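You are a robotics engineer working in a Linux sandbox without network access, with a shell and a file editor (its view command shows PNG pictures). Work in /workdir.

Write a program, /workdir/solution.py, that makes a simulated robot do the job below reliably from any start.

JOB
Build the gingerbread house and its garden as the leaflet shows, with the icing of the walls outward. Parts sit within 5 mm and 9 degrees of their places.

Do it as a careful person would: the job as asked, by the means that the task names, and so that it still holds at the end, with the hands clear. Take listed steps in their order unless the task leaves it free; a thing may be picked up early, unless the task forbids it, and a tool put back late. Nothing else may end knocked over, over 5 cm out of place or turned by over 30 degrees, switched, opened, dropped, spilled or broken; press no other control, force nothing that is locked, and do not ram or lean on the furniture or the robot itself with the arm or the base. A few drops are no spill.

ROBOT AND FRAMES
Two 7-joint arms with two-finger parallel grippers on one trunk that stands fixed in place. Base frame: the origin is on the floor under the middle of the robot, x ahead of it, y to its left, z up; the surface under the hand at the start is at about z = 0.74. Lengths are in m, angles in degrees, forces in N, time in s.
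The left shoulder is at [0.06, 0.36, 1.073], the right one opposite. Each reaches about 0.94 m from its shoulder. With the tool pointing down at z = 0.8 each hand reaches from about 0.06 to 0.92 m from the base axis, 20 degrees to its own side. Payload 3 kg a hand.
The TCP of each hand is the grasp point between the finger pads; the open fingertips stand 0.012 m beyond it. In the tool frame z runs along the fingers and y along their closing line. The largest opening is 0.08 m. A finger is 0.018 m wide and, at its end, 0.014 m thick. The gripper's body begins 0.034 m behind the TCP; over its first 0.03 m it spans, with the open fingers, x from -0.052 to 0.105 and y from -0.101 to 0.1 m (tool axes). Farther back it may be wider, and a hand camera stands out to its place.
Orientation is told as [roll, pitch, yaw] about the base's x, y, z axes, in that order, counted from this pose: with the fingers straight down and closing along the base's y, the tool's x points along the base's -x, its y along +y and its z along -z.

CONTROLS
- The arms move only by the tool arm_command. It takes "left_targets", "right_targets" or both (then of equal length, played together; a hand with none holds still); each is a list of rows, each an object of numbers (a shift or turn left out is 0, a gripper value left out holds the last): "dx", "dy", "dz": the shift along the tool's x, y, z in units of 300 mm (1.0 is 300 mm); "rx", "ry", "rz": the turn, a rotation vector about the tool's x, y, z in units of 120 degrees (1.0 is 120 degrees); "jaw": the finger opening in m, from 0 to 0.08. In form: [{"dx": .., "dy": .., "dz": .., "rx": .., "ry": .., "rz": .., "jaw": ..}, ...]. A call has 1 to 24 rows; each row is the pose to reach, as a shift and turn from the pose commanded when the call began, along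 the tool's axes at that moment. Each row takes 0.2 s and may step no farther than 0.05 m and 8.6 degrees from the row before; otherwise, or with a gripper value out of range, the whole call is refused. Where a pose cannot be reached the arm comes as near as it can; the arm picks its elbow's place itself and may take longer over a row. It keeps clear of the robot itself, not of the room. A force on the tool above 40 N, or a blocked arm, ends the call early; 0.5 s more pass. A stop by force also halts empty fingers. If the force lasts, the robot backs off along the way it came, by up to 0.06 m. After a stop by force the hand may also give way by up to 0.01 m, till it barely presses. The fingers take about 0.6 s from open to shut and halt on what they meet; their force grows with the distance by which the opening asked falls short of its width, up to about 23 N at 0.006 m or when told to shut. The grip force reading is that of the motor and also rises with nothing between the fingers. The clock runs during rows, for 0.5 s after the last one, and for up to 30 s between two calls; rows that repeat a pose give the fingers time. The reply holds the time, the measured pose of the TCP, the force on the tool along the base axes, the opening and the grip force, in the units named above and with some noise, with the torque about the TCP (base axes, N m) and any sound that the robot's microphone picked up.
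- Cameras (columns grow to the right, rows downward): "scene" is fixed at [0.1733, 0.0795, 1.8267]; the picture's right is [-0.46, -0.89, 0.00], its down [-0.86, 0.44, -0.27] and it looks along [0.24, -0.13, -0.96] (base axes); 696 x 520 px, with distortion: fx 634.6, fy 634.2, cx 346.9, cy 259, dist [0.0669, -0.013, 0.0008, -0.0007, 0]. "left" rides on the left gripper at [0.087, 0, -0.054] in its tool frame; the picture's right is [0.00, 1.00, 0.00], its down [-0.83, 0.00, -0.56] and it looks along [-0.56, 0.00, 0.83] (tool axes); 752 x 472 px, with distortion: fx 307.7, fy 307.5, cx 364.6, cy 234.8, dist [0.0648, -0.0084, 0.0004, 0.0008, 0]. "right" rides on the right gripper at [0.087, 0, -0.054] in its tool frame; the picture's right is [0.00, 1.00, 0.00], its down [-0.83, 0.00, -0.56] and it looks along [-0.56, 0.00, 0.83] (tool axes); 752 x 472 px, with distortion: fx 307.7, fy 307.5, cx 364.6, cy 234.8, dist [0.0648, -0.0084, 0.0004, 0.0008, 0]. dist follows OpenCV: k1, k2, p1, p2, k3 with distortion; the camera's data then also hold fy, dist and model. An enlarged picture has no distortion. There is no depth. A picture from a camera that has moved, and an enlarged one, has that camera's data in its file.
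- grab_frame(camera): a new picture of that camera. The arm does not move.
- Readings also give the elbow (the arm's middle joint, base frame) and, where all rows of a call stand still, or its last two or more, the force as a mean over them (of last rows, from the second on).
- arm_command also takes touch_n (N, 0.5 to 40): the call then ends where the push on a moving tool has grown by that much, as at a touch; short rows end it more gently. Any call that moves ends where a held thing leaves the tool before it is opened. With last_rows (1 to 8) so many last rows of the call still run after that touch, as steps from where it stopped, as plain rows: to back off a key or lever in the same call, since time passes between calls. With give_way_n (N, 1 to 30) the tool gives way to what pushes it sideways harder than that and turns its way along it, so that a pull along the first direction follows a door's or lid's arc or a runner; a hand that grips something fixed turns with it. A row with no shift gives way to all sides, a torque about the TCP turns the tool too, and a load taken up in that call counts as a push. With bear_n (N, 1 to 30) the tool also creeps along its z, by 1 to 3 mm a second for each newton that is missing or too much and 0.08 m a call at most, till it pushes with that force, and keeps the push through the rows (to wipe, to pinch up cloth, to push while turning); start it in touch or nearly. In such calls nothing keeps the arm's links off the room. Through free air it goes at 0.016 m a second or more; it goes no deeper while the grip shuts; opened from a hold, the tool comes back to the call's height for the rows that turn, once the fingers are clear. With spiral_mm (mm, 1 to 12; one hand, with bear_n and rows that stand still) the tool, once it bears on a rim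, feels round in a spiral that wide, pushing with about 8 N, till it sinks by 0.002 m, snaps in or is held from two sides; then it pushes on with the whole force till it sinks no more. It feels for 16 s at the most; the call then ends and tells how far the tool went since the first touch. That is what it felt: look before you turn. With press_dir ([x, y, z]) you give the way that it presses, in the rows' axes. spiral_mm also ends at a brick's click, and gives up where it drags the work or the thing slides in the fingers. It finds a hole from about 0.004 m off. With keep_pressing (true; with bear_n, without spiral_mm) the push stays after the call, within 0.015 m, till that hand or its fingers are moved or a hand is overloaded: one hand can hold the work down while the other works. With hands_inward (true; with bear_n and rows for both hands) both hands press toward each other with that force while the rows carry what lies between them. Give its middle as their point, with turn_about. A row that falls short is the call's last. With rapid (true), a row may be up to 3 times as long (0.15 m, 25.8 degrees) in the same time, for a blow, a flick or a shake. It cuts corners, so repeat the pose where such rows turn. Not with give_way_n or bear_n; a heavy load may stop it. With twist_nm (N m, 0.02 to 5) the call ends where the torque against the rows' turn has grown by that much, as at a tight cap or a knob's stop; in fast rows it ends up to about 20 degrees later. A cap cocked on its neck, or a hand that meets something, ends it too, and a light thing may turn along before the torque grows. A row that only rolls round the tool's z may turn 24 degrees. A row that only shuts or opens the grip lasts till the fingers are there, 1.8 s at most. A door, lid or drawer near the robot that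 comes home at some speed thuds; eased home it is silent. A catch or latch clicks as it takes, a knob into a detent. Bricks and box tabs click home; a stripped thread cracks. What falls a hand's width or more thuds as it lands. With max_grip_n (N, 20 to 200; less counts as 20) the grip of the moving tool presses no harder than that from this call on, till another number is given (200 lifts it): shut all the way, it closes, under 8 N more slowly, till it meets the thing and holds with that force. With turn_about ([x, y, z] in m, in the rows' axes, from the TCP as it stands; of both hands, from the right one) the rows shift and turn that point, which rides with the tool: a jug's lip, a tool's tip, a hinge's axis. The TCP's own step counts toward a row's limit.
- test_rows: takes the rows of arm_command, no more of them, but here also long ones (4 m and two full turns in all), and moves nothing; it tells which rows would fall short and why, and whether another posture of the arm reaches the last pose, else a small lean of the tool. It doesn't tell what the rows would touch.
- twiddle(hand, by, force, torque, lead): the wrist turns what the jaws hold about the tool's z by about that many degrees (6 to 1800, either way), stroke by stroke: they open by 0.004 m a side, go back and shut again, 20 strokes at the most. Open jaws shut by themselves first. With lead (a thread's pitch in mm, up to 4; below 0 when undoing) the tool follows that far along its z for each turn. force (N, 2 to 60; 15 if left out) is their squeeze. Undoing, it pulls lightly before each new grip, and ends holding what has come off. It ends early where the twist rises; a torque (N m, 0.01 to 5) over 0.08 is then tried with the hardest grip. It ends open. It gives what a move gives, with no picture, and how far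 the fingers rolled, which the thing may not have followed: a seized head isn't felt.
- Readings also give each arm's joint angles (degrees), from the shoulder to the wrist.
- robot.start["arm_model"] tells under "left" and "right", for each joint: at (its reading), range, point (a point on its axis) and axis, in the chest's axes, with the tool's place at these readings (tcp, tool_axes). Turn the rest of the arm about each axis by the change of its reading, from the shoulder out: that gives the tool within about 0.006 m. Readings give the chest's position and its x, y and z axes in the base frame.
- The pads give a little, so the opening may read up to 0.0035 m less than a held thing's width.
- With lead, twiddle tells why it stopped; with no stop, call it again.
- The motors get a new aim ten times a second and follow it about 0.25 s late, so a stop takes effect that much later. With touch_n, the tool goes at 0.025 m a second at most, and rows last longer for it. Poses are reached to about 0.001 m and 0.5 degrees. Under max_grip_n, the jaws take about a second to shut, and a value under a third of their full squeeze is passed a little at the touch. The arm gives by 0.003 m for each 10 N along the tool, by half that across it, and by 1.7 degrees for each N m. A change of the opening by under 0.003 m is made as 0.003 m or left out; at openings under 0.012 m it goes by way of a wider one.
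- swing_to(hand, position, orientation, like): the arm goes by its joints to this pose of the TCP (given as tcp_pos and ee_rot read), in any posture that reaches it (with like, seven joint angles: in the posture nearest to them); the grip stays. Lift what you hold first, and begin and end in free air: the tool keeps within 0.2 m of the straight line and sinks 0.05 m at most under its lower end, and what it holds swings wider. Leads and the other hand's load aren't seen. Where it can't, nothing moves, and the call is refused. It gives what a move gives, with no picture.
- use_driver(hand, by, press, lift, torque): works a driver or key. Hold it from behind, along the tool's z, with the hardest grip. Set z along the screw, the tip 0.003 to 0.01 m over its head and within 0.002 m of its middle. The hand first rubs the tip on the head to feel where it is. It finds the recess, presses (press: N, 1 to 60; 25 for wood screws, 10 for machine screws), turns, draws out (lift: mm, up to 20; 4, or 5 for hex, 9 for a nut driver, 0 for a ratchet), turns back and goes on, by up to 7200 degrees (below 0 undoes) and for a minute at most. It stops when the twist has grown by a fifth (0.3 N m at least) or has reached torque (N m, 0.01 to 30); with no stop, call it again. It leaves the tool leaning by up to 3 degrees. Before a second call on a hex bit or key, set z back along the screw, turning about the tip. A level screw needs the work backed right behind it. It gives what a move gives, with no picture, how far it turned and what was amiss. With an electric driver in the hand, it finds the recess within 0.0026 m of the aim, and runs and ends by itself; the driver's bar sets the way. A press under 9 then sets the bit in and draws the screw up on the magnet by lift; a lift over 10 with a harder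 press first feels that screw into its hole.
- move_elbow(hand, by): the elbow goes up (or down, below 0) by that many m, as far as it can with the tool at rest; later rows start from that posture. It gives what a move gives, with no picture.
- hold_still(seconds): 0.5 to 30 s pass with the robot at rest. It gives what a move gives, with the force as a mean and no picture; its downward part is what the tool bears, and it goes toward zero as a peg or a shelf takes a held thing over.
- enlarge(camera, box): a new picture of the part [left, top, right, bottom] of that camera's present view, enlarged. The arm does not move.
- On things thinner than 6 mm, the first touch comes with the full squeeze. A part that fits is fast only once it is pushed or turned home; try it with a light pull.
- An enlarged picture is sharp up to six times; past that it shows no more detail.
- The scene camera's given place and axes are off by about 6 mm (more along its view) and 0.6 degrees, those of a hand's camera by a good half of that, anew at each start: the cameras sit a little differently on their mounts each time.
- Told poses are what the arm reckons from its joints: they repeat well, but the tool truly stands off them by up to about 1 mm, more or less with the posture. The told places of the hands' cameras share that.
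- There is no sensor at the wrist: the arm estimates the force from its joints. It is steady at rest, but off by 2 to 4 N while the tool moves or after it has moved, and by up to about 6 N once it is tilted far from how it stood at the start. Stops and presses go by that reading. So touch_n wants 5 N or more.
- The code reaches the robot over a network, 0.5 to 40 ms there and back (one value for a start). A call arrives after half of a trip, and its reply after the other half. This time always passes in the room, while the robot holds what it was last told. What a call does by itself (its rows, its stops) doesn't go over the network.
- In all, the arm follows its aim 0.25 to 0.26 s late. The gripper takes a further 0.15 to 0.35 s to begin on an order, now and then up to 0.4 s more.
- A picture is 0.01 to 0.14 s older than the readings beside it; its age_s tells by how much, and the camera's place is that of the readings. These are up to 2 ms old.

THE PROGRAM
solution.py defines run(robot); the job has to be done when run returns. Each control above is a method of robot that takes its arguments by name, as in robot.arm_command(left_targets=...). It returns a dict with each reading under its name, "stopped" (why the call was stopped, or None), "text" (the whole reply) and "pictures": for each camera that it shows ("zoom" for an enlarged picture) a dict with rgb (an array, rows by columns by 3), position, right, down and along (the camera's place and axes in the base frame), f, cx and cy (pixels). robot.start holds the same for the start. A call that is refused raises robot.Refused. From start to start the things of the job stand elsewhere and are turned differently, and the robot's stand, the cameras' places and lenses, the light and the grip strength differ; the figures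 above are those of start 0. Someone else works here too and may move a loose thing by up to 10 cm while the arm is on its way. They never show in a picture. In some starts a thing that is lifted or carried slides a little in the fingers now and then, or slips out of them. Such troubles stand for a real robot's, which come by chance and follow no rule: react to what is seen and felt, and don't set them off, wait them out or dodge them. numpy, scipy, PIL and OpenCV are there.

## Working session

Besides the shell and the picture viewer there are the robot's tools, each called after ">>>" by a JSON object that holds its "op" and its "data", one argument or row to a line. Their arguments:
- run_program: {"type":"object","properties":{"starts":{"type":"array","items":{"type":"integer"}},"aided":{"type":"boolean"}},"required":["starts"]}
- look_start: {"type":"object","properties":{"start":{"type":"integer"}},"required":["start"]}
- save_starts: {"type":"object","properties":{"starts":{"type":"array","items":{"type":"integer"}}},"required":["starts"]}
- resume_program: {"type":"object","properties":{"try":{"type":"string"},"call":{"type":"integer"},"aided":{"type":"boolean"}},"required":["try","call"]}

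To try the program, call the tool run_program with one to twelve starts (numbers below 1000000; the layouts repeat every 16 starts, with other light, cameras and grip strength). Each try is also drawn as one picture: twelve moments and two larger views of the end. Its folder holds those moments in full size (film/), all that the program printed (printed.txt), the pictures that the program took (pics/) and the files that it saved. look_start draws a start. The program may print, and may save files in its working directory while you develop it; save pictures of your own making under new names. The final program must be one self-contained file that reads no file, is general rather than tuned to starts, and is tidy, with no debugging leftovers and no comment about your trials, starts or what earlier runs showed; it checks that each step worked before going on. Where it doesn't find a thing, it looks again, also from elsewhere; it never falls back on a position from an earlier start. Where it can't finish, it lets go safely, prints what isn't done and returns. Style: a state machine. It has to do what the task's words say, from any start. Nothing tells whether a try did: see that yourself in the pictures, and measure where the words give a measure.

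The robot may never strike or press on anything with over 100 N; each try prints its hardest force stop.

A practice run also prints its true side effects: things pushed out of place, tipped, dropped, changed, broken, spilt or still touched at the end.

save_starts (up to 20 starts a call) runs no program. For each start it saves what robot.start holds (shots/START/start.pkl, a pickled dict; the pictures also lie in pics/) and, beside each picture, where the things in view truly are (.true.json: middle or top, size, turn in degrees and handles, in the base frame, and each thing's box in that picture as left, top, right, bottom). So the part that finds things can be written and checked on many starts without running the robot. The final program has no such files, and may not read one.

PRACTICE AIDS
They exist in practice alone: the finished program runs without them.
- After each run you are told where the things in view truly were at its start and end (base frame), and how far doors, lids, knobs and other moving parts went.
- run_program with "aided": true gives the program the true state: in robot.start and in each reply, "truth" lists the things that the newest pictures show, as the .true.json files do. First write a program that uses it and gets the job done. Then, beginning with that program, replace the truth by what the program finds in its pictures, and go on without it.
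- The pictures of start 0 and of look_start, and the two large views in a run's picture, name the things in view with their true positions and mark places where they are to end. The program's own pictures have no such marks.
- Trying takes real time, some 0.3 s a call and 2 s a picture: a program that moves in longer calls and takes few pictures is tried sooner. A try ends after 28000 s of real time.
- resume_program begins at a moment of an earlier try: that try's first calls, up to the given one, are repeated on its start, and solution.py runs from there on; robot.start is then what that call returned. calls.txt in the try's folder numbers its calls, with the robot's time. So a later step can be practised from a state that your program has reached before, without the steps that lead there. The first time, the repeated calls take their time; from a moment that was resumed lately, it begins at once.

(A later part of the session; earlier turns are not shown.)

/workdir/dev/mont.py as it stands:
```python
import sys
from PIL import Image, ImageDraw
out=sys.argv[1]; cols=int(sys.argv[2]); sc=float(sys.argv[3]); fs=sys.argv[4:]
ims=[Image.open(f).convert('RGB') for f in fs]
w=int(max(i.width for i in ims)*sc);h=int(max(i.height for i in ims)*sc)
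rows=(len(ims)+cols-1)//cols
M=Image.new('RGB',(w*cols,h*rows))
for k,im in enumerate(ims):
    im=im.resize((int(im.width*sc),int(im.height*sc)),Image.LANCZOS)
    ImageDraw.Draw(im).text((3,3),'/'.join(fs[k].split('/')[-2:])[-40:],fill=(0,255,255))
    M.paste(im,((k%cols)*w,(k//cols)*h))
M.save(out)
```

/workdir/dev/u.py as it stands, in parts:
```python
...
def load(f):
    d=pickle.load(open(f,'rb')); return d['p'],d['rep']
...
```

```bash
cd /workdir; cat dev/src/40_parts.py dev/src/50_arm.py
```

```text
# ---------------------------------------------------------------------------------------- parts

Hold = namedtuple("Hold", "tool width cost")
Kind = namedtuple("Kind", "name shape holds spins depth drops rests")
Step = namedtuple("Step", "kind goal entry_turn", defaults=(0,))


def holds(shape, width, places, tilts=(0,), plane=np.eye(4), contact=None):
    """Poses of the tool in the part's frame, closing along the y of the plane.

    Places are (x, z, cost) in that plane.  With a line of contact, a hold costs more the less of it the pads cover.
    """
    found = []
    for (x, z, cost), tilt, side in itertools.product(places, tilts, (np.eye(4), HALF_TURN)):
        tool = plane @ frame((x, 0, z), ry=tilt) @ DOWN @ side
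        covered = 12.0
        if contact is not None:
            line = moved(inverse(tool) @ plane, np.linspace(*contact, 21))
            covered = ((np.abs(line[:, 0]) < 8.5) & (np.abs(line[:, 2] - 2.5) < 9)).mean() * norm(line[0] - line[-1])
        skin = moved(inverse(tool), shape.skin)
        room = min((skin @ planes[:, :3].T + planes[:, 3]).max(1).min() for planes in PALM.planes)
        if covered > 3.5 and room > 5:
            found.append(Hold(tool, width, cost + 2.5 * ramp(covered, 10, 3)))
    return found


def gumdrop_kind(name, shape):
    places = [(x, z, 0.3 * (x != 0)) for x in (-7, 0, 7) for z in (10, 15, 18, 21)]
    grips = [hold for tilt in (0, 20, 35, 42, 48, 55, 70, 90) for hold in holds(
        shape, 17.5, [place for place in places if (place[0] == 0 or place[0] > 0 and tilt > 30)], (tilt,),
        contact=((0, 0, 1), (0, 0, 16)))]
    return Kind(name, shape, grips, shape.spins, 8, ((1.5, 0), (3.5, 0.3), (5.5, 1.5)),
                (frame(), frame((0, 0, 9), ry=91.8), frame((0, 0, 20), ry=180)))


ONE_WAY = np.eye(4)[None]
SLOT_DROPS = ((1.5, 0), (5, 0.3), (8, 0.8))
LYING_PLATE = (frame((0, 0, 4), rx=90), frame((0, 0, 4), rx=-90))


def plate_kind(name, shape, heights, tilts=(0,), spins=ONE_WAY, depth=13, drops=SLOT_DROPS):
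    places = [(0, z, 0.4 * rank) for rank, z in enumerate(heights)]
    return Kind(name, shape, holds(shape, 8, places, tilts), spins, depth, drops, LYING_PLATE)


FRONT_GABLE = plate_kind("front gable", GABLE, (70, 76), (0, 15, -15))
BACK_GABLE = FRONT_GABLE._replace(name="back gable")
SIDE_WALL = plate_kind("side wall", WALL, (44, 48, 52))
TREE_FOOT = plate_kind("lower tree half", LOWER_TREE, (38, 42, 48), (0, 15, -15), LOWER_TREE.spins)
TREE_TOP = plate_kind("upper tree half", UPPER_TREE, (62, 65, 68, 71, 74), (0, 15, -15), UPPER_TREE.spins, 33,
                      ((5, 0), (9, 0.2), (13, 0.4), (17, 0.8), (21, 1.5)))
FENCE_PANEL = plate_kind("fence", FENCE, (18, 22, 26, 29, 32), (0, 15, -15, 30, -30, 45, -45))
ROOF_PANEL = Kind("roof panel", ROOF, holds(ROOF, 20, [(0, 22, 0)]) + holds(ROOF, 20, [(0, 22, 1)], plane=frame(rz=90)),
                  ROOF.spins, 0, ((1.0, 0),), (frame(),))
SUGAR_STICK = Kind("sugar stick", STICK,
                   holds(STICK, 14, [(x, z, cost + abs(z) / 20) for x, cost in ((6, 0), (7.5, 1)) for z in (0, -20, 20)], (90,)),
                   STICK.spins, 0, ((2.5, 0), (3.5, 0.5), (4.5, 1.5)), (frame((0, 0, 7), ry=90),))
CANDY_CANE = Kind("candy cane", CANE, holds(CANE, 9.8, [(4, 48, 0), (6, 53, 0.3), (8, 58, 0.8)], (0, 15, -15, 30, -30)),
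                  ONE_WAY, 14, SLOT_DROPS, (frame((0, 0, 4.9), rx=90), frame((0, 0, 4.9), rx=-90)))
LOLLY = Kind("lollipop", LOLLIPOP,
             holds(LOLLIPOP, 10, [(0, 3, 0), (4, 4, 0.3), (-4, 4, 0.3)], (0, 20, -20, 35, -35, 50, -50, 65, -65, 80, -80))
             + [hold for sign in (1, -1) for hold in holds(
                 LOLLIPOP, 30, [(sign * x, z, 0) for x, z in ((0, 0), (8, 0), (10.5, 0), (10.5, 3), (12, 0), (12, 3))],
                 [sign * tilt for tilt in (35, 45, 52, 60, 90)], frame(rz=90), ((-5, 0, 0), (5, 0, 0)))],
             LOLLIPOP.spins, 14, SLOT_DROPS, (frame((0, 0, 5), rx=90), frame((0, 0, 15), ry=77.7)))
RED_DROP = gumdrop_kind("red gumdrop", RED_GUMDROP)
GREEN_DROP = gumdrop_kind("green gumdrop", GREEN_GUMDROP)

# The steps of the leaflet, in the base's frame: x to the right as seen from the garden, y to the back.
# The icing of a plate is on its -y face.  A side wall comes down askew, since it only just fits between the gables.
STEPS = [Step(FRONT_GABLE, frame((0, -16, 0))), Step(BACK_GABLE, frame((0, 76, 0), rz=180)),
         Step(SIDE_WALL, frame((42, 30, 0), rz=90), 28), Step(SIDE_WALL, frame((-42, 30, 0), rz=-90), 28),
         Step(ROOF_PANEL, frame((-28.2, 30, 75.7), ry=-35)), Step(ROOF_PANEL, frame((28.2, 30, 75.7), ry=35)),
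         Step(SUGAR_STICK, frame((0, 30, 104.5), rx=90)),
         Step(TREE_FOOT, frame((108, 44, 0))), Step(TREE_FOOT, frame((-108, 44, 0))),
         Step(TREE_TOP, frame((108, 44, 0), rz=90)), Step(TREE_TOP, frame((-108, 44, 0), rz=90)),
         Step(LOLLY, frame((-116, -38, 46))),
         Step(CANDY_CANE, frame((-62, -52, 0), rz=180)), Step(CANDY_CANE, frame((62, -52, 0))),
         Step(RED_DROP, frame((-21, -52, -8))), Step(GREEN_DROP, frame((21, -52, -8))),
         Step(GREEN_DROP, frame((-21, -90, -8))), Step(RED_DROP, frame((21, -90, -8))),
         Step(FENCE_PANEL, frame((98, -90, 0))), Step(FENCE_PANEL, frame((-98, -90, 0)))]

# Where the kit keeps its parts, in the frames of the rack and of the board.  Parts with no place lie loose.
RACK_PARTS = [(FRONT_GABLE, frame((42, 55, 0))), (BACK_GABLE, frame((-42, 110, 0))),
              (TREE_TOP, frame((70, 110, -14))), (TREE_TOP, frame((-70, 55, -14)))]
RACK_PARTS += [(kind, frame((x, y, 0))) for kind, y in ((SIDE_WALL, 0), (TREE_FOOT, -55), (FENCE_PANEL, -110))
               for x in (53, -53)]
BOARD_PARTS = [(CANDY_CANE, frame((-80, -65.5, 0), ry=3)), (CANDY_CANE, frame((56, -65.5, 0), ry=3)),
               (ROOF_PANEL, None), (ROOF_PANEL, None), (SUGAR_STICK, None), (LOLLY, frame((0, -65.5, 46))),
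               (RED_DROP, None), (RED_DROP, None), (GREEN_DROP, None), (GREEN_DROP, None)]


class Part(Body):
    """A part of the kit: where it is believed to be, the slab that it stands in and the step that it has done."""

    def __init__(self, kind, slab, home):
        super().__init__(kind.shape)
        self.kind, self.slab, self.home, self.step = kind, slab, home, None


def refine(kind, pose, views, scene, floor):
    """The best fit of a loose part near a pose; where the part could rest flat on the ground, that is preferred."""
    shape = kind.shape
    best = fit(Body(shape, pose), views, scene)
    centre, tried = moved(best.pose, shape.centre), []
    reach = 181 if shape.radius < 20 else 25
    options = [frame(rz=yaw) @ rest for rest in kind.rests for yaw in range(0, 360, 5)]
    scores = [(best.quality - 0.04, best)]
    for rest in sorted(options, key=lambda option: difference(shape, option, best.pose)[1]):
        if difference(shape, rest, best.pose)[1] < reach and all(difference(shape, rest, old)[1] > 40 for old in tried):
            tried.append(rest)
            middle = moved(rest, shape.centre)
            rest = shifted(rest, np.r_[centre[:2] - middle[:2], floor(centre[None])[0]])
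            if abs(rest[2, 3] - tried[-1][2, 3] + middle[2] - centre[2]) < 7:
                found = fit(Body(shape, rest), views, scene, (5, 5, 0.6, 0.3, 0.3, 25), (4, 3, 2, 1.5),
                            frame(moved(rest, shape.centre)))
                scores.append((found.quality - 0.03 * (rest[2, 2] < -0.9), found))
    return max(scores, key=lambda pair: pair[0])[1]


# ----------------------------------------------------------------------------------------- arms

class Setback(Exception):
    """A step did not go as planned."""


class Chain:
    """The joints of an arm: where they put the tool, and which of their angles put it at a pose."""

    EASE = np.array([0, 10, 0, 110, 0, 65, -45.0])
    GIVE = np.array([100, 80, 80, 80, 110, 90, 170.0])
    SEEDS = np.array([(q3 / -2, 15, q3, 110, q5, 65, q7) for q3, q5 in ((0, 0), (50, -70), (-50, 70), (30, 70), (-30, -70))
                      for q7 in (-160, -45, 70)])

    def __init__(self, model, chest):
        self.zero = np.array(model["at"])
        self.low, self.high = np.array(model["range"]).T
        self.axes = unit(np.array(model["axis"])) @ chest[:3, :3].T
        self.points = moved(chest, 1000 * np.array(model["point"]))
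        self.tool = chest @ told_pose(model["tcp"], model["tool_axes"])
        self.crosses = np.cross(np.eye(3), self.axes[:, None])

    def forward(self, joints):
        """The tool's poses, and the points and axes of the joints, for rows of joint angles."""
        turns = np.radians(joints - self.zero)[..., None, None]
        turns = np.eye(3) + np.sin(turns) * self.crosses + (1 - np.cos(turns)) * (self.crosses @ self.crosses)
        pose, points, axes = np.tile(np.eye(4), (len(joints), 1, 1)), [], []
        for k in range(7):
            points.append(pose[:, :3, :3] @ self.points[k] + pose[:, :3, 3])
            axes.append(pose[:, :3, :3] @ self.axes[k])
            pose[:, :3, :3] = pose[:, :3, :3] @ turns[:, k]
            pose[:, :3, 3] = points[k] - pose[:, :3, :3] @ self.points[k]
        return pose @ self.tool, np.stack(points, 1), np.stack(axes, 1)

    def strain(self, joints):
        """How awkward each posture is."""
        room = np.minimum(joints - self.low, self.high - joints)
        return (((joints - self.EASE) / self.GIVE) ** 2 + 3 * ramp(room, 28, 0) ** 2).sum(-1)

    def solve(self, goal, joints, relax):
        """Steers rows of joint angles to the pose, easing their strain if told to; also tells which got there."""
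        for left in range(30 if relax else 10, -1, -1):
            pose, points, axes = self.forward(joints)
            slopes = np.concatenate([np.cross(axes, pose[:, None, :3, 3] - points) / 300, axes], 2)
            miss = np.c_[(goal[:3, 3] - pose[:, :3, 3]) / 300,
                         Rotation.from_matrix(goal[:3, :3] @ pose[:, :3, :3].transpose(0, 2, 1)).as_rotvec()]
            square = slopes.transpose(0, 2, 1) @ slopes
            drift = np.zeros_like(joints)
            if relax and left > 4:
                nudge = np.eye(7) * 0.5
                drift = np.clip(6 * (self.strain(joints[:, None] - nudge) - self.strain(joints[:, None] + nudge)), -0.2, 0.2)
            step = np.linalg.solve(square + 0.002 * np.eye(6), miss[..., None] - slopes.transpose(0, 2, 1) @ drift[..., None])
            step = np.degrees((slopes @ step)[..., 0] + drift)
            joints = np.clip(joints + step / np.maximum(np.abs(step).max(1, keepdims=True) / 25, 1), self.low + 3, self.high - 3)
        return joints, (norm(miss) < 0.004) & (np.linalg.eigvalsh(square)[:, 0] > 0.07 ** 2)

    def follow(self, joints, goal):
        """The posture that an arm would come to on a straight way to the goal, or None."""
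        joints, reached = self.solve(goal, joints[None], False)
        return joints[0] if reached[0] else None

    def spheres(self, joints):
        """Balls that hold the arm from the elbow to the flange, as centres for each posture, and radii."""
        pose, points, _ = self.forward(joints)
        elbow, wrist = points[:, 3], points[:, 4]
        centres = [elbow + share * (wrist - elbow) for share in (0, 0.25, 0.5, 0.75, 1)]
        centres = np.concatenate([np.stack(centres, 1), moved(pose, [(0, 0, -215), (0, 0, -150)])], 1)
        return centres, np.array([95, 95, 80, 75, 72, 62, 60.0])


def told_pose(position, axes):
    pose = frame(1000 * np.array(position))
    pose[:3, :3] = Rotation.from_matrix(np.array(axes).T).as_matrix()
    return pose


def hand_bodies(tool, opening):
    return [Body(PALM, tool)] + [Body(FINGER, tool @ side @ frame((0, opening / 2, 0))) for side in (np.eye(4), HALF_TURN)]


class Rig:
    """The robot, its latest readings and its two arms."""

    def __init__(self, robot):
        self.robot, self.readings = robot, robot.start
        self.arms = [Arm(self, "left"), Arm(self, "right")]

    def call(self, control, **arguments):
        try:
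            reply = getattr(self.robot, control)(**arguments)
        except self.robot.Refused as refusal:
            raise Setback(f"{control} was refused: {refusal}") from refusal
        if "left_tcp_pos" in reply:
            self.readings = reply
        return reply

    def hands(self):
        return [body for arm in self.arms for body in hand_bodies(arm.tool, arm.opening)]


class Arm:
    """One arm with its gripper and its camera."""

    def __init__(self, rig, name):
        self.rig, self.name, self.side = rig, name, 1 if name == "left" else -1
        start = rig.readings
        self.chain = Chain(start["arm_model"][name], told_pose(start["chest position"], start["chest axes"]))
        self.picture = start["pictures"][name]
        self.shift, self.gain = np.zeros(3), np.ones(3)
        self.mount = inverse(self.tool) @ told_pose(self.picture["position"],
                                                    [self.picture[axis] for axis in ("right", "down", "along")])

    def reading(self, name):
        return np.array(self.rig.readings[f"{self.name}_{name}"], float)

    @property
    def tool(self):
        return frame(1000 * self.reading("tcp_pos") + self.shift, *self.reading("ee_rot")) @ DOWN

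    @property
    def joints(self):
        return self.reading("joint angles")

    @property
    def opening(self):
        return 1000 * float(self.reading("grip_width"))

    @property
    def other(self):
        return self.rig.arms[self.side > 0]

    def command(self, rows, **options):
        return self.rig.call("arm_command", **{f"{self.name}_targets": rows}, **options)["stopped"]

    def grip(self, opening):
        self.command([{"jaw": float(np.clip(opening, 0, 80)) / 1000}] * 3)

    def rows(self, goal, pace, lead=None):
        """The rows of a straight move to the goal; with a lead, the first row goes to that pose."""
        first, last = np.zeros(6) if lead is None else offset(self.tool, lead), offset(self.tool, goal)
        count = int(np.ceil(max(norm((last - first)[:3]) / pace, norm((last - first)[3:]) / 6, 1)))
        steps = np.linspace(first, last, count + 1)[lead is None:] / (300, 300, 300, 120, 120, 120)
        return [dict(zip(("dx", "dy", "dz", "rx", "ry", "rz"), step.tolist())) for step in steps]

    def glide(self, goal, pace=20.0, touch=None, lead=None):
        """Moves straight to the goal, by pace in each row.  Returns whether it got there without a stop."""
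        for _ in range(8):
            rows = self.rows(goal, pace, lead)
            if self.command(rows[:24], **({"touch_n": touch} if touch else {})):
                return False
            if len(rows) <= 24:
                break
            lead = None
        miss = offset(self.tool, goal)
        return norm(miss[:3]) < 5 and norm(miss[3:]) < 3

    def move(self, goal, pace=20.0, touch=None):
        """Like glide, where the way should be free."""
        if not self.glide(goal, pace, touch):
            raise Setback(f"the {self.name} hand was held up")

    def swing(self, goal, joints):
        turn = Rotation.from_matrix((goal @ DOWN)[:3, :3]).as_euler("xyz", degrees=True)
        reply = self.rig.call("swing_to", hand=self.name, position=((goal[:3, 3] - self.shift) / 1000).tolist(),
                              orientation=turn.tolist(), like=joints.tolist())
        if reply["stopped"]:
            raise Setback(f"the {self.name} arm was stopped: {reply['stopped']}")

    def camera(self, tool):
        """The camera as it would stand with the tool at a pose."""
        return Camera(self.picture, tool @ self.mount,
                      hand_bodies(tool, self.opening) + hand_bodies(self.other.tool, self.other.opening))

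    def look(self, point=None, radius=None):
        """Takes a picture; with a point, an enlarged one that shows the given radius round it."""
        self.rig.call("hold_still", seconds=0.5)
        camera, picture = self.camera(self.tool), None
        if point is not None:
            half = max(radius * camera.focus[0] / norm(point - camera.origin), camera.size[1] / 8)
            half = half * camera.size / camera.size[1]
            if half[1] < camera.size[1] / 2.6:
                middle = np.clip(camera.project(point)[0], half, camera.size - half)
                window = np.r_[middle - half, middle + half].astype(int).tolist()
                picture = self.rig.call("enlarge", camera=self.name, box=window)["pictures"]["zoom"]
        picture = picture or self.rig.call("grab_frame", camera=self.name)["pictures"][self.name]
        return View(picture, camera.pose, camera.hands, self.gain)
```

```bash
cd /workdir; cat dev/src/60_plan.py; cat dev/off.py
```

```text
# ------------------------------------------------------------------------------------- planning

class Relief:
    """The height of the scene over each square millimetre.  A hand clear of it is also clear on its way up."""

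    CORNER, SIZE = np.array([100, -850]), (1700, 950)
    MARGINS = (0.6, 1, 2, 3, 5, 8, 24)

    def __init__(self, bodies, table):
        height = np.full(self.SIZE, table, np.float32)
        for body in bodies:
            for corners, planes in zip(body.shape.pieces, body.shape.planes):
                corners = moved(body.pose, corners)[:, :2] - self.CORNER
                (x0, y0), (x1, y1) = np.clip([corners.min(0), corners.max(0) + 2], 0, self.SIZE[::-1]).astype(int)
                x, y = np.meshgrid(np.arange(x0, x1) + self.CORNER[0], np.arange(y0, y1) + self.CORNER[1])
                enter, leave = crossing(planes, moved(inverse(body.pose), np.stack([x, y, 0 * x], -1)), body.pose[2, :3])
                height[y0:y1, x0:x1] = np.maximum(height[y0:y1, x0:x1], np.where(enter < leave, leave, 0))
        self.levels, grown = [], 0
        for margin in self.MARGINS:
            for _ in range(grown, int(margin)):
                grown += 1
                height = cv2.dilate(height, cv2.getStructuringElement(cv2.MORPH_RECT if grown % 2 == 0 else cv2.MORPH_CROSS, (3, 3)))
            self.levels.append(height.ravel())

    def clearance(self, points, most=8):
        """For each set of points, the margin by which it stands clear; below zero where it does not."""
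        cells = np.clip(points[..., :2] - self.CORNER + 0.5, 0, np.subtract(self.SIZE[::-1], 1)).astype(int)
        cells = cells[..., 1] * self.SIZE[1] + cells[..., 0]
        return np.max([np.minimum((points[..., 2] - level[cells]).min(-1), margin)
                       for margin, level in zip(self.MARGINS, self.levels) if margin <= most], 0)

    def hand_clearance(self, tools, opening):
        """The same for a hand at each of some poses; its body needs more room than its fingers."""
        fingers = np.vstack([moved(body.pose, FINGER.skin) for body in hand_bodies(np.eye(4), opening)[1:]])
        room = self.clearance(moved(tools, np.vstack([fingers[::6], PALM.corners])), 0.6)
        free = room > 0
        if free.any():
            room[free] = np.minimum(self.clearance(moved(tools[free], fingers)),
                                    self.clearance(moved(tools[free], PALM.skin)) * 1.25 - 2)
        return room


def tightness(room):
    """The cost of passing things at this distance."""
    return np.where(room >= 0.9, 6 / np.maximum(room, 0.9) - 0.75, np.inf)


def backed_off(tool, distance=18.0):
    """The tool drawn back from a grip, as steeply as the open fingers allow."""
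    closing = tool[..., :3, 1]
    return shifted(tool, distance * unit(UP - closing * closing[..., 2:]))


Stance = namedtuple("Stance", "cost tool gap drop joints")
Plan = namedtuple("Plan", "cost arm hold pick target")


class Planner:
    """Chooses postures, grips, ways and viewpoints for an arm among the things of a scene."""

    BALL = unit(np.vstack([turned([(1, 0), (0.8, -0.6), (0.4, -0.9)], 8), -UP]))
    HAND = np.array([(0, -65, -70), (0, 0, -70), (0, 65, -70), (85, 0, -65), (0, 0, 0), (0, 0, 55.0)])
    LIFTS = (0, 35, 70, 110, 160, 220, 290)

    def __init__(self, arm, relief):
        self.arm, self.chain, self.relief, self.known = arm, arm.chain, relief, {}

    def hand_points(self, load=None):
        points = [moved(body.pose, body.shape.skin[::2]) for body in hand_bodies(np.eye(4), self.arm.opening)]
        return np.vstack(points + ([] if load is None else [load]))

    def outline(self, chain, joints):
        """The balls of an arm and of its hand."""
        centres, radii = chain.spheres(joints)
        return (np.concatenate([centres, moved(chain.forward(joints)[0], self.HAND)], 1),
                np.r_[radii, 55, 55, 55, 35, 55, 55])

    def arm_clear(self, joints, of_other=False):
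        """Whether the arm in each posture keeps off the scene and the trunk, and if asked off the other arm."""
        centres, radii = self.outline(self.chain, joints)
        points = (centres[:, :7, None] + radii[:7, None, None] * self.BALL).reshape(len(joints), -1, 3)
        clear = self.relief.clearance(points) >= 8
        clear &= (norm(centres[..., :2]) - radii > 130).all(1) & (centres[:, 4:, 0] - radii[4:] > 110).all(1)
        if of_other:
            others, sizes = self.outline(self.arm.other.chain, self.arm.other.joints[None])
            clear &= (norm(centres[:, :, None] - others[0]) - radii[:, None] - sizes > 25).all((1, 2))
        return clear

    def posture(self, tool, lift=0.0, of_other=False):
        """The cost and the joint angles of the best posture for the pose from which the tool can also rise, or None."""
        joints, reached = self.chain.solve(tool, np.vstack([self.chain.SEEDS, self.arm.joints]), True)
        joints = joints[reached & self.arm_clear(joints, of_other)]
        costs = self.chain.strain(joints) + norm(joints - self.arm.joints) / 400
        for k in np.argsort(costs)[:4]:
            above = self.chain.follow(joints[k], raised(tool, lift)) if lift else joints[k]
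            if above is not None:
                return costs[k] + max(self.chain.strain(above) - self.chain.strain(joints[k]), 0), joints[k]
        return None

    def stances(self, tools, width, drops, turn=None):
        """The ways to stand at these poses of the tool with the fingers open, the cheapest first."""
        tools, found = tools[(tools[:, 2, 2] < -0.35) & (np.abs(tools[:, 2, 1]) < 0.62)], []
        for (drop, drop_cost), (gap, gap_cost) in itertools.product(drops, ((7, 0), (4, 0.4), (2.5, 1.2))):
            if not len(tools):
                break
            poses = raised(tools, drop)
            room = self.relief.hand_clearance(poses, width + 2 * gap)
            askew = (np.abs(tools[:, 2, 1]) > 0.08) & (room > 0)
            if askew.any():
                room[askew] = np.minimum(room[askew], self.relief.hand_clearance(backed_off(poses[askew]), width + 2 * gap))
            if turn is not None:
                room = np.minimum(room, self.relief.hand_clearance(turn @ tools, width))
            costs = tightness(room) + drop_cost + gap_cost + (angle(tools[:, :3, 2], -UP) / 50) ** 2
            found += [Stance(cost, tool, gap, drop, None) for cost, tool in zip(costs, tools) if np.isfinite(cost)]
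        return sorted(found, key=lambda stance: stance.cost)

    def best_stance(self, stances, bound=np.inf):
        """The stance that is cheapest with its posture counted, or None."""
        best = None
        for stance in stances:
            if stance.cost >= (best.cost if best else bound):
                break
            key = tuple(np.round(np.r_[stance.tool[:3, :3].ravel() * 12, stance.tool[:3, 3] / 60]))
                self.known[key] = self.posture(raised(stance.tool, stance.drop), 90)
            if self.known[key]:
                cost = stance.cost + 0.5 * self.known[key][0]
                if cost < (best.cost if best else bound):
                    best = stance._replace(cost=cost, joints=self.known[key][1])
        return best

    def plan(self, kind, pose, target, bound=np.inf, avoid=()):
        """The cheapest way to take a part from its pose to a target with one grip, or None."""
        options, best = [], None
        picks = levelled(kind, pose) @ kind.spins
        for hold in kind.holds:
            pick = [stance for stance in self.stances(picks @ hold.tool, hold.width, ((0, 0),))
                    if all(norm(offset(stance.tool, other) * (1, 1, 1, 0.3, 0.3, 0.3)) > 3 for other in avoid)]
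            place = self.placings(kind, hold.tool, hold.width, target) if pick else []
            if place:
                options.append((hold.cost + pick[0].cost + place[0].cost, hold, pick, place))
        for least, hold, pick, place in sorted(options, key=lambda option: option[0]):
            if least >= bound:
                break
            pick = self.best_stance(pick, bound - hold.cost - place[0].cost)
            place = pick and self.best_stance(place, bound - hold.cost - pick.cost)
            if place:
                bound = hold.cost + pick.cost + place.cost
                best = Plan(bound, self.arm, hold, pick, target)
        return best

    def placings(self, kind, grip, width, target):
        """The stances for setting down a part that is held with the tool at grip in its frame."""
        tools = levelled(kind, target.pose) @ kind.spins @ grip
        return self.stances(tools, width, target.drops, target.entry if target.turn else None)

    def way(self, goal, joints, load):
        """How far to rise first, and the postures before and after a swing that ends over the goal; or None."""
        points = self.hand_points(load)

        def ends(tool, start):
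            for lift in self.LIFTS:
                start = self.chain.follow(start, raised(tool, lift)) if lift else start
                if start is None:
                    return
                if self.relief.clearance(moved(raised(tool, lift), points), 24) >= 18:
                    yield lift, start

        here = self.chain.forward(self.arm.joints[None])[0][0]
        pairs = itertools.product(ends(here, self.arm.joints), ends(goal, joints))
        for (rise, start), (_, end) in sorted(pairs, key=lambda pair: pair[0][0] + pair[1][0]):
            path = np.linspace(start, end, 5 + int(np.abs(end - start).max() / 2.5))
            tools = self.chain.forward(path)[0]
            if (self.relief.clearance(moved(tools, points), 24) >= 15).all() and self.arm_clear(path, True)[1:].all():
                return rise, start, end
        return None

    def legs(self, start, end):
        """The postures at which to break a swing so that the tool keeps near straight lines."""
        places = self.chain.forward(np.linspace(start, end, 9))[0][:, :3, 3]
        bow = norm(places - np.linspace(places[0], places[-1], 9)).max()
        if bow < 110 and places[:, 2].min() > places[[0, -1], 2].min() - 25 and np.abs(end - start).max() < 130:
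            return [end]
        return self.legs(start, (start + end) / 2) + self.legs((start + end) / 2, end)

    def travel(self, goal, joints, load=None):
        """Brings the tool to the goal: up, across by a swing of the joints, and down."""
        way = self.way(goal, joints, load)
        if way is None:
            ready = frame((430, 330 * self.arm.side, 1130)) @ DOWN
            posture = self.posture(ready, of_other=True)
            if not posture or norm(offset(self.arm.tool, ready)) < 20 or not self.way(ready, posture[1], load):
                raise Setback(f"no free way for the {self.arm.name} arm")
            self.travel(ready, posture[1], load)
            return self.travel(goal, joints, load)
        rise, start, end = way
        if rise:
            self.arm.move(raised(self.arm.tool, rise))
        for posture in self.legs(start, end):
            self.arm.swing(self.chain.forward(posture[None])[0][0], posture)
        if norm(offset(self.arm.tool, goal)) > 6:
            self.arm.move(goal, 5.0, touch=12)

    def go(self, tool, load=None):
        """Travels to a pose in the best posture for it."""
        posture = self.posture(tool, of_other=True)
        if not posture:
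            raise Setback(f"the {self.arm.name} arm does not reach a pose")
        self.travel(tool, posture[1], load)

    def aimed(self, point, distance, yaw, slant):
        """The tool's pose at which its camera looks at the point, from a slant off the vertical."""
        tool = frame(ry=angle(self.arm.mount[:3, 2], UP) - slant, rz=yaw) @ DOWN
        camera = tool @ self.arm.mount
        return shifted(tool, point - distance * camera[:3, 2] - camera[:3, 3])

    def viewpoints(self, point, distances, slants, worth, yaws=range(0, 360, 30)):
        """Reachable poses for a look at the point, with their postures, the best first by what each camera is worth."""
        tools = np.array([self.aimed(point, *choice) for choice in itertools.product(distances, yaws, slants)])
        tools = tools[self.relief.clearance(moved(tools, self.hand_points()), 24) >= 20]
        costs = [norm(tool[:3, 3] - point) / 250 - worth(self.arm.camera(tool)) for tool in tools]
        found = []
        for k in np.argsort(costs):
            if len(found) > 2 and costs[k] > found[0][0]:
                break
            if posture := self.posture(tools[k], of_other=True):
                found = sorted(found + [(costs[k] + 0.25 * posture[0], tools[k], posture[1])], key=lambda entry: entry[0])
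        return [entry[1:] for entry in found]

    def visit(self, viewpoints):
        """Travels to the first of the viewpoints to which there is a way."""
        for tool, joints in viewpoints[:5]:
            try:
                return self.travel(tool, joints)
            except Setback:
                continue
        raise Setback(f"no viewpoint for the {self.arm.name} camera")


def levelled(kind, pose):
    """The pose; of a round part, the one of its equal poses in which its y axis lies level."""
    if len(kind.spins) <= 2 or abs(pose[2, 2]) > 0.99:
        return pose
    return pose @ frame(rz=heading(pose[2, :2]))


class Target:
    """Where a part is to be set down: its pose there, how deep it goes in and from which heights it may be let go."""

    def __init__(self, pose, depth, drops, turn=0, step=None):
        self.pose, self.depth, self.drops, self.turn, self.step = pose, depth, drops, turn, step

    @property
    def entry(self):
        """The motion that lifts the part from its place to where it is turned straight on its way down."""
        middle = frame(self.pose[:3, 3])
        return raised(middle @ frame(rz=self.turn), self.depth + 12) @ inverse(middle)
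"""offline helpers"""
import pickle,time,sys,os
from sol import *
np.set_printoptions(precision=2,suppress=True,linewidth=170)
def campose(p):
    T=np.eye(4); T[:3,:3]=Rotation.from_matrix(np.array([p['right'],p['down'],p['along']]).T).as_matrix(); T[:3,3]=np.array(p['position'])*1000; return T
def toolpose(rep,h): return frame(np.array(rep[h+'_tcp_pos'])*1000,*rep[h+'_ee_rot'])@DOWN
def handbodies(T,w): return [Body(PALM,T),Body(FINGER,T@frame((0,w/2,0))),Body(FINGER,T@HALF_TURN@frame((0,w/2,0)))]
def mkview(e,corr=None,gain=1):
    T=campose(e['p']); T=T if corr is None else corr(e['h'],T)
    return View(e['p'],T,handbodies(toolpose(e['rep'],e['h']),e['rep'][e['h']+'_grip_width']*1000),gain)
def draw(view,bodies,scene=None,zoom=1,crop=None,edges=False,size=None):
    im=np.clip(view.rgb,0,255).astype(np.uint8)[...,::-1].copy(); o=np.zeros(2)
    if crop is not None:
        c,ins=view.project(crop.centre[None]); r=1.35*crop.shape.radius*view.focus[0]/norm(crop.centre-view.origin)+6
        if size: zoom=size/(2*r)
        o=c[0]-r; n=size or int(2*r*zoom)
        im=cv2.warpAffine(im,np.array([[zoom,0,-o[0]*zoom],[0,zoom,-o[1]*zoom]],float),(n,n),flags=cv2.INTER_CUBIC)
    elif zoom!=1: im=cv2.warpAffine(im,np.array([[zoom,0,0],[0,zoom,0]],float),(int(im.shape[1]*zoom),int(im.shape[0]*zoom)),flags=cv2.INTER_CUBIC)
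    for b in bodies:
        sc=[x for x in (scene if scene is not None else bodies) if x is not b and x.shape is not b.shape or norm(x.centre-b.centre)>12]
        pts=view.outline(b,sc)[1]
        for u in view.project(pts)[0]: cv2.circle(im,tuple(((u-o)*zoom*8).astype(int)),6,(255,255,0),-1,cv2.LINE_AA,3)
        if edges and (e:=view.edges(b,sc,2)):
            for u in view.project(e.seen)[0]: cv2.circle(im,tuple(((u-o)*zoom*8).astype(int)),6,(255,0,255),-1,cv2.LINE_AA,3)
    return im
def grid(ims,cols,f='/workdir/pics/a.png',scale=1):
    h=max(i.shape[0] for i in ims);w=max(i.shape[1] for i in ims);rows=-(-len(ims)//cols)
    M=np.zeros((h*rows,w*cols,3),np.uint8)
    for k,i in enumerate(ims): M[k//cols*h:k//cols*h+i.shape[0],k%cols*w:k%cols*w+i.shape[1]]=i
    if scale!=1: M=cv2.resize(M,None,fx=scale,fy=scale,interpolation=cv2.INTER_AREA)
    cv2.imwrite(f,M)
def label(im,s): cv2.putText(im,s,(2,12),0,.42,(0,0,0),3); cv2.putText(im,s,(2,12),0,.42,(0,255,255),1); return im
def py(T): return np.r_[T[:3,3],Rotation.from_matrix(T[:3,:3]).as_euler('xyz',degrees=True)]
```

View /workdir/start0/pics/000_scene.png

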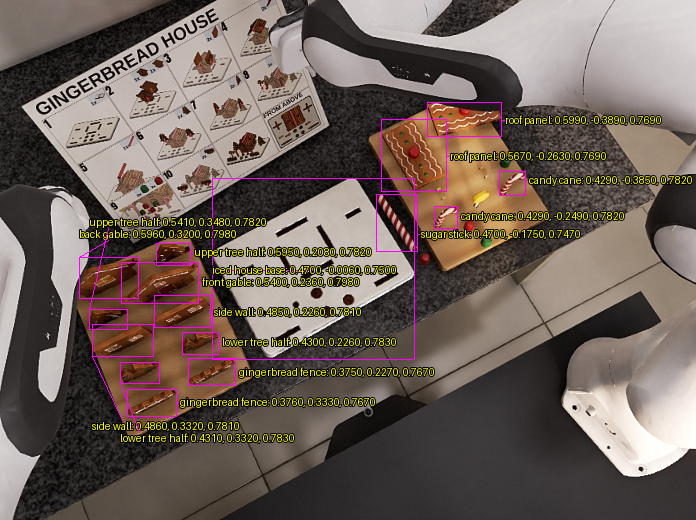

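```bash
cd /workdir; cat dev/t2.py; cat dev/t4.py; cat solution.py | head -120; ls runs; ls runs/009_start21 | head
```

```text
from off import *
ims=[];CAL={}
for s in [21,22,23,24,26,27,28,30]:
    L=pickle.load(open(f'/workdir/runs/009_start{s}/log.pkl','rb')); t0=time.time()
    V=[mkview(e) for e in L if e['tag']=='over']
    area=((150,950),(-750,750))
    (sb,B),=match_template(V,WHITE,760,slab_template(BASE),area,4,range(0,360,3))
    B=fit(Body(BASE,B),V,[],SLIDING,(12,6,4)).pose
    shots=[];G={}
    for e in L:
        if e['tag']!='cal': continue
        v=mkview(e)
        f=fit(Body(BASE,B),[v],[],(10,10,8,.7,.7,3),(12,6,3))
        f=fit(Body(BASE,f.pose),[v],[],FREE,(2,1.5))
        shots.append((int(e['h']=='right'),v.pose,f))
        rgb,ins=v.sample(v.rgb,moved(f.pose,BASE.core*(1,1,0))[None]); G.setdefault(e['h'],[]).append(np.median(rgb[ins],0))
    G={h:np.median([g.mean()/g for g in G[h]],0) for h in G}
    M,S,B=calibrate(shots,B)
    print(s,round(time.time()-t0,1),np.array([f.quality for _,_,f in shots]),py(B)[[0,1,2,5]],py(M[0]),py(M[1]),S[0]-S[1])
    R=np.array([offset(B,shifted(T@M[a],S[a])@inverse(T)@f.pose) for a,T,f in shots]); print('   rms',R.std(0),np.sqrt(np.diag(shots[2][2].covariance)))
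    CAL[s]=(M,S,B,G)
    corr=lambda h,T: shifted(T@M[int(h=='right')],S[int(h=='right')])
    V=[mkview(e,corr,G[e['h']]) for e in L if e['tag'] in('over','cal')]
    back=moved(B,BASE.corners)[:,0].max()
    lf=match_template(V,WHITE,740,leaflet_template,((back-40,1000),(-700,900)),4,range(-130,-50,2),3)
    print('   ',[(round(float(a),2),*py(b)[[0,1,5]].round().tolist()) for a,b in lf])
    ims+=[draw(V[k],[Body(BASE,B),Body(LEAFLET,lf[0][1])],[]) for k in (1,4)]
    for k,im in zip((1,4),ims[-2:]):
        c=moved(lf[0][1],[(-210,0,0),(210,0,0),(210,120,275),(-210,120,275)])
        for a,b in zip(c,np.roll(c,1,0)):
            u,ins=V[k].project(np.linspace(a,b,200))
            for q in u[ins]: cv2.circle(im,tuple(q.astype(int)),1,(0,0,255),-1)
pickle.dump(CAL,open('cal009.pkl','wb'))
grid(ims,4,scale=.62)
from off import *
CAL=pickle.load(open('cal009.pkl','rb')); ims=[]
for s in CAL:
    M,S,B,G=CAL[s]; L=pickle.load(open(f'/workdir/runs/009_start{s}/log.pkl','rb')); t0=time.time()
    corr=lambda h,T: shifted(T@M[int(h=='right')],S[int(h=='right')])
    mk=lambda *tags: [mkview(e,corr,G[e['h']]) for e in L if e['tag'] in tags]
    tr=match_template(mk('over'),WOOD|GINGER,758,slab_template(RACK),((150,950),(-750,750)),4,range(-180,0,3),2)
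    tr=sorted([p for _,p in tr],key=lambda p:p[1,3]); V=mk('board')
    scene=[Body(BASE,B),Body(RACK,tr[1])]
    f=fit(Body(BOARD,tr[0]),V,scene,SLIDING,(10,5,3)); board=Body(BOARD,f.pose); scene.append(board); print(s,'board',round(f.quality,2),py(f.pose))
    T=[t for t in L[-2]['truth']]; c=board.pose[:3,3]; area=((c[0]-260,c[1]-230,743),(c[0]+240,c[1]+260,820)); slabs=scene[:3]; floor=lambda P: ground(P,slabs,740.)
    for x in(-80,56):
        f=fit(Body(CANE,board.pose@frame((x,-65,0),ry=3)),V,scene,(1,1,.5,1.5,1.5,20),axes=board.pose@frame((x,-65,0))); scene.append(Body(CANE,f.pose)); print('  cane %.2f'%f.quality,py(inverse(board.pose)@f.pose).round(1),end='')
    for nm in 'ROOF ROOF STICK LOLLIPOP RED_GUMDROP RED_GUMDROP GREEN_GUMDROP GREEN_GUMDROP'.split():
        sh=globals()[nm]; t1=time.time(); F=Search(sh,V,scene,floor).fits(area,6)
        if not F: print('  ',nm,'none'); continue
        b=Body(sh,F[0].pose); scene.append(b)
        tt=[t for t in T if norm(np.array(t['centre'])*1000-b.centre)<20]
        if 'GUM' not in nm: print('  ',nm,'%.1fs'%(time.time()-t1),np.array([f.quality for f in F[:5]]),b.centre.round(),'tilt %.0f'%angle(b.pose[:3,2],UP),[(b.centre-np.array(t['centre'])*1000,t['tilt']) for t in tt])
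    ims.append(draw(V[0],scene[2:],scene,1.3)[40:-40,150:-180])
grid(ims,3)
import numpy as np, cv2, pickle, time
from scipy.spatial.transform import Rotation as Rot
R0=np.diag([-1.,1,-1])
def rpy(r,p,y): return Rot.from_euler('xyz',[r,p,y],degrees=True).as_matrix()@R0
class B:
    def __init__(s,robot):
        s.r=robot; s.last=robot.start; s.n=0
    def pose(s,h):
        return np.array(s.last[h+'_tcp_pos']), rpy(*s.last[h+'_ee_rot'])
    def rows(s,h,p,R,jaw=None,step=0.045,ang=8.0):
        p0,Rr=s.pose(h)
        d=Rr.T@(np.array(p)-p0); rv=Rot.from_matrix(Rr.T@R).as_rotvec(degrees=True)
        n=max(1,int(np.ceil(max(np.linalg.norm(d)/step,np.linalg.norm(rv)/ang))))
        out=[]
        for i in range(1,n+1):
            a=d*i/n/0.3; b=rv*i/n/120
            r=dict(dx=a[0],dy=a[1],dz=a[2],rx=b[0],ry=b[1],rz=b[2])
            if jaw is not None: r['jaw']=jaw
            out.append({k:float(v) for k,v in r.items()})
        return out
    def move(s,h,p,R,jaw=None,step=0.045,**kw):
        while True:
            rows=s.rows(h,p,R,jaw,step)
            s.last=s.r.arm_command(**{h+'_targets':rows[:24]},**kw)
            if s.last['stopped']: print('STOP',s.last['stopped'])
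            if len(rows)<=24 or s.last['stopped']: break
        return s.last
    def save(s,name,rep,cam):
        p=rep['pictures'][cam]
        cv2.imwrite(name+'.png',p['rgb'][...,::-1])
        pickle.dump(dict(p=p,rep={k:v for k,v in rep.items() if k!='pictures'}),open(name+'.pkl','wb'))
    def shot(s,name,cam):
        rep=s.r.grab_frame(camera=cam); s.save(name,rep,cam); return rep
    def zoom(s,name,cam,box):
        rep=s.r.enlarge(camera=cam,box=box); s.save(name,rep,'zoom'); return rep
CAMP=np.array([0.087,0,-0.054])
def look(target,dist,yaw,pitch):
    R=rpy(0,pitch,yaw)
    al=R@np.array([-0.5619,0,0.8272])
    c=np.array(target)-al*dist
    return c-R@CAMP,R
def run(robot):
    b=B(robot); log=[]
    T={t['name']:t for t in robot.start['truth']}
    def go(h,p,pitch,yaw):
        b.last=robot.swing_to(hand=h,position=[float(v) for v in p],orientation=[0,float(pitch),float(yaw)])
    def shot(h,tag,box=None):
        r=robot.enlarge(camera=h,box=box) if box else robot.grab_frame(camera=h)
        log.append(dict(tag=tag,h=h,p=r['pictures']['zoom' if box else h],rep={k:v for k,v in b.last.items() if k!='pictures'},truth=r['truth']))
    def peek(h,tag,t,d,yaw,pitch,box=None):
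        p,R=look(t,d,yaw,pitch)
        try: go(h,p,pitch,yaw); shot(h,tag,box)
        except robot.Refused as e: print('REF',tag,yaw,pitch,str(e)[:100])
    go('left',[0.48,0.25,1.12],20,0); go('right',[0.48,-0.22,1.12],20,0)
    shot('left','over'); shot('right','over')
    bc=np.array([t for t in log[-1]['truth'] if 'base' in t['name']][0]['centre'])+[0,0,0.01]
    go('right',[0.35,-0.55,1.1],0,0)
    for h,s in (('left',-1),('right',1)):
        for yaw,pitch,d in [(0,34,0.27),(-45,-5,0.27),(45,-10,0.27),(135,0,0.27),(90,30,0.27)]:
            peek(h,'cal',bc,d,s*yaw,pitch)
        if h=='left':
            peek(h,'rack',bc+[0,0.3,0],0.33,0,15); peek(h,'rack',bc+[0,0.3,0],0.3,-90,10)
            go('left',[0.35,0.55,1.1],0,0)
    for yaw,pitch in [(0,30),(90,5),(-70,5)]:
        peek('right','board',bc+[-0.02,-0.27,0],0.32,yaw,pitch)
    pickle.dump(log,open('log.pkl','wb'))
002_start7
003_start4
004_start4
005_start4
006_start0
006_start1
006_start2
006_start3
006_start4
006_start5
006_start6
006_start9
007_start4
008_start4
009_start21
009_start22
009_start23
009_start24
009_start26
009_start27
009_start28
009_start30
calls.txt
film
film.png
log.pkl
pics
printed.txt
solution.py
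```

```bash
cd /workdir; python dev/mont.py pics/a.png 4 0.55 shots/{1,2,3,5,7,8,9,10,11,12,14,15}/pics/000_scene.png; python - <<'E'
import json,glob
names={}
for s in range(16):
    T=json.load(open(f'/workdir/shots/{s}/pics/000_scene.true.json'))
    T=T if isinstance(T,list) else T.get('things',T)
    for t in T:
        n=t['name']
        if not any(k in n for k in ('gable','wall','tree','fence','roof','cane','stick','house base')): print(s,n,t.get('centre'),t.get('size'))
E
```

```text
8 red gumdrop [0.625, -0.099, 0.75] [0.018, 0.018, 0.02]
```

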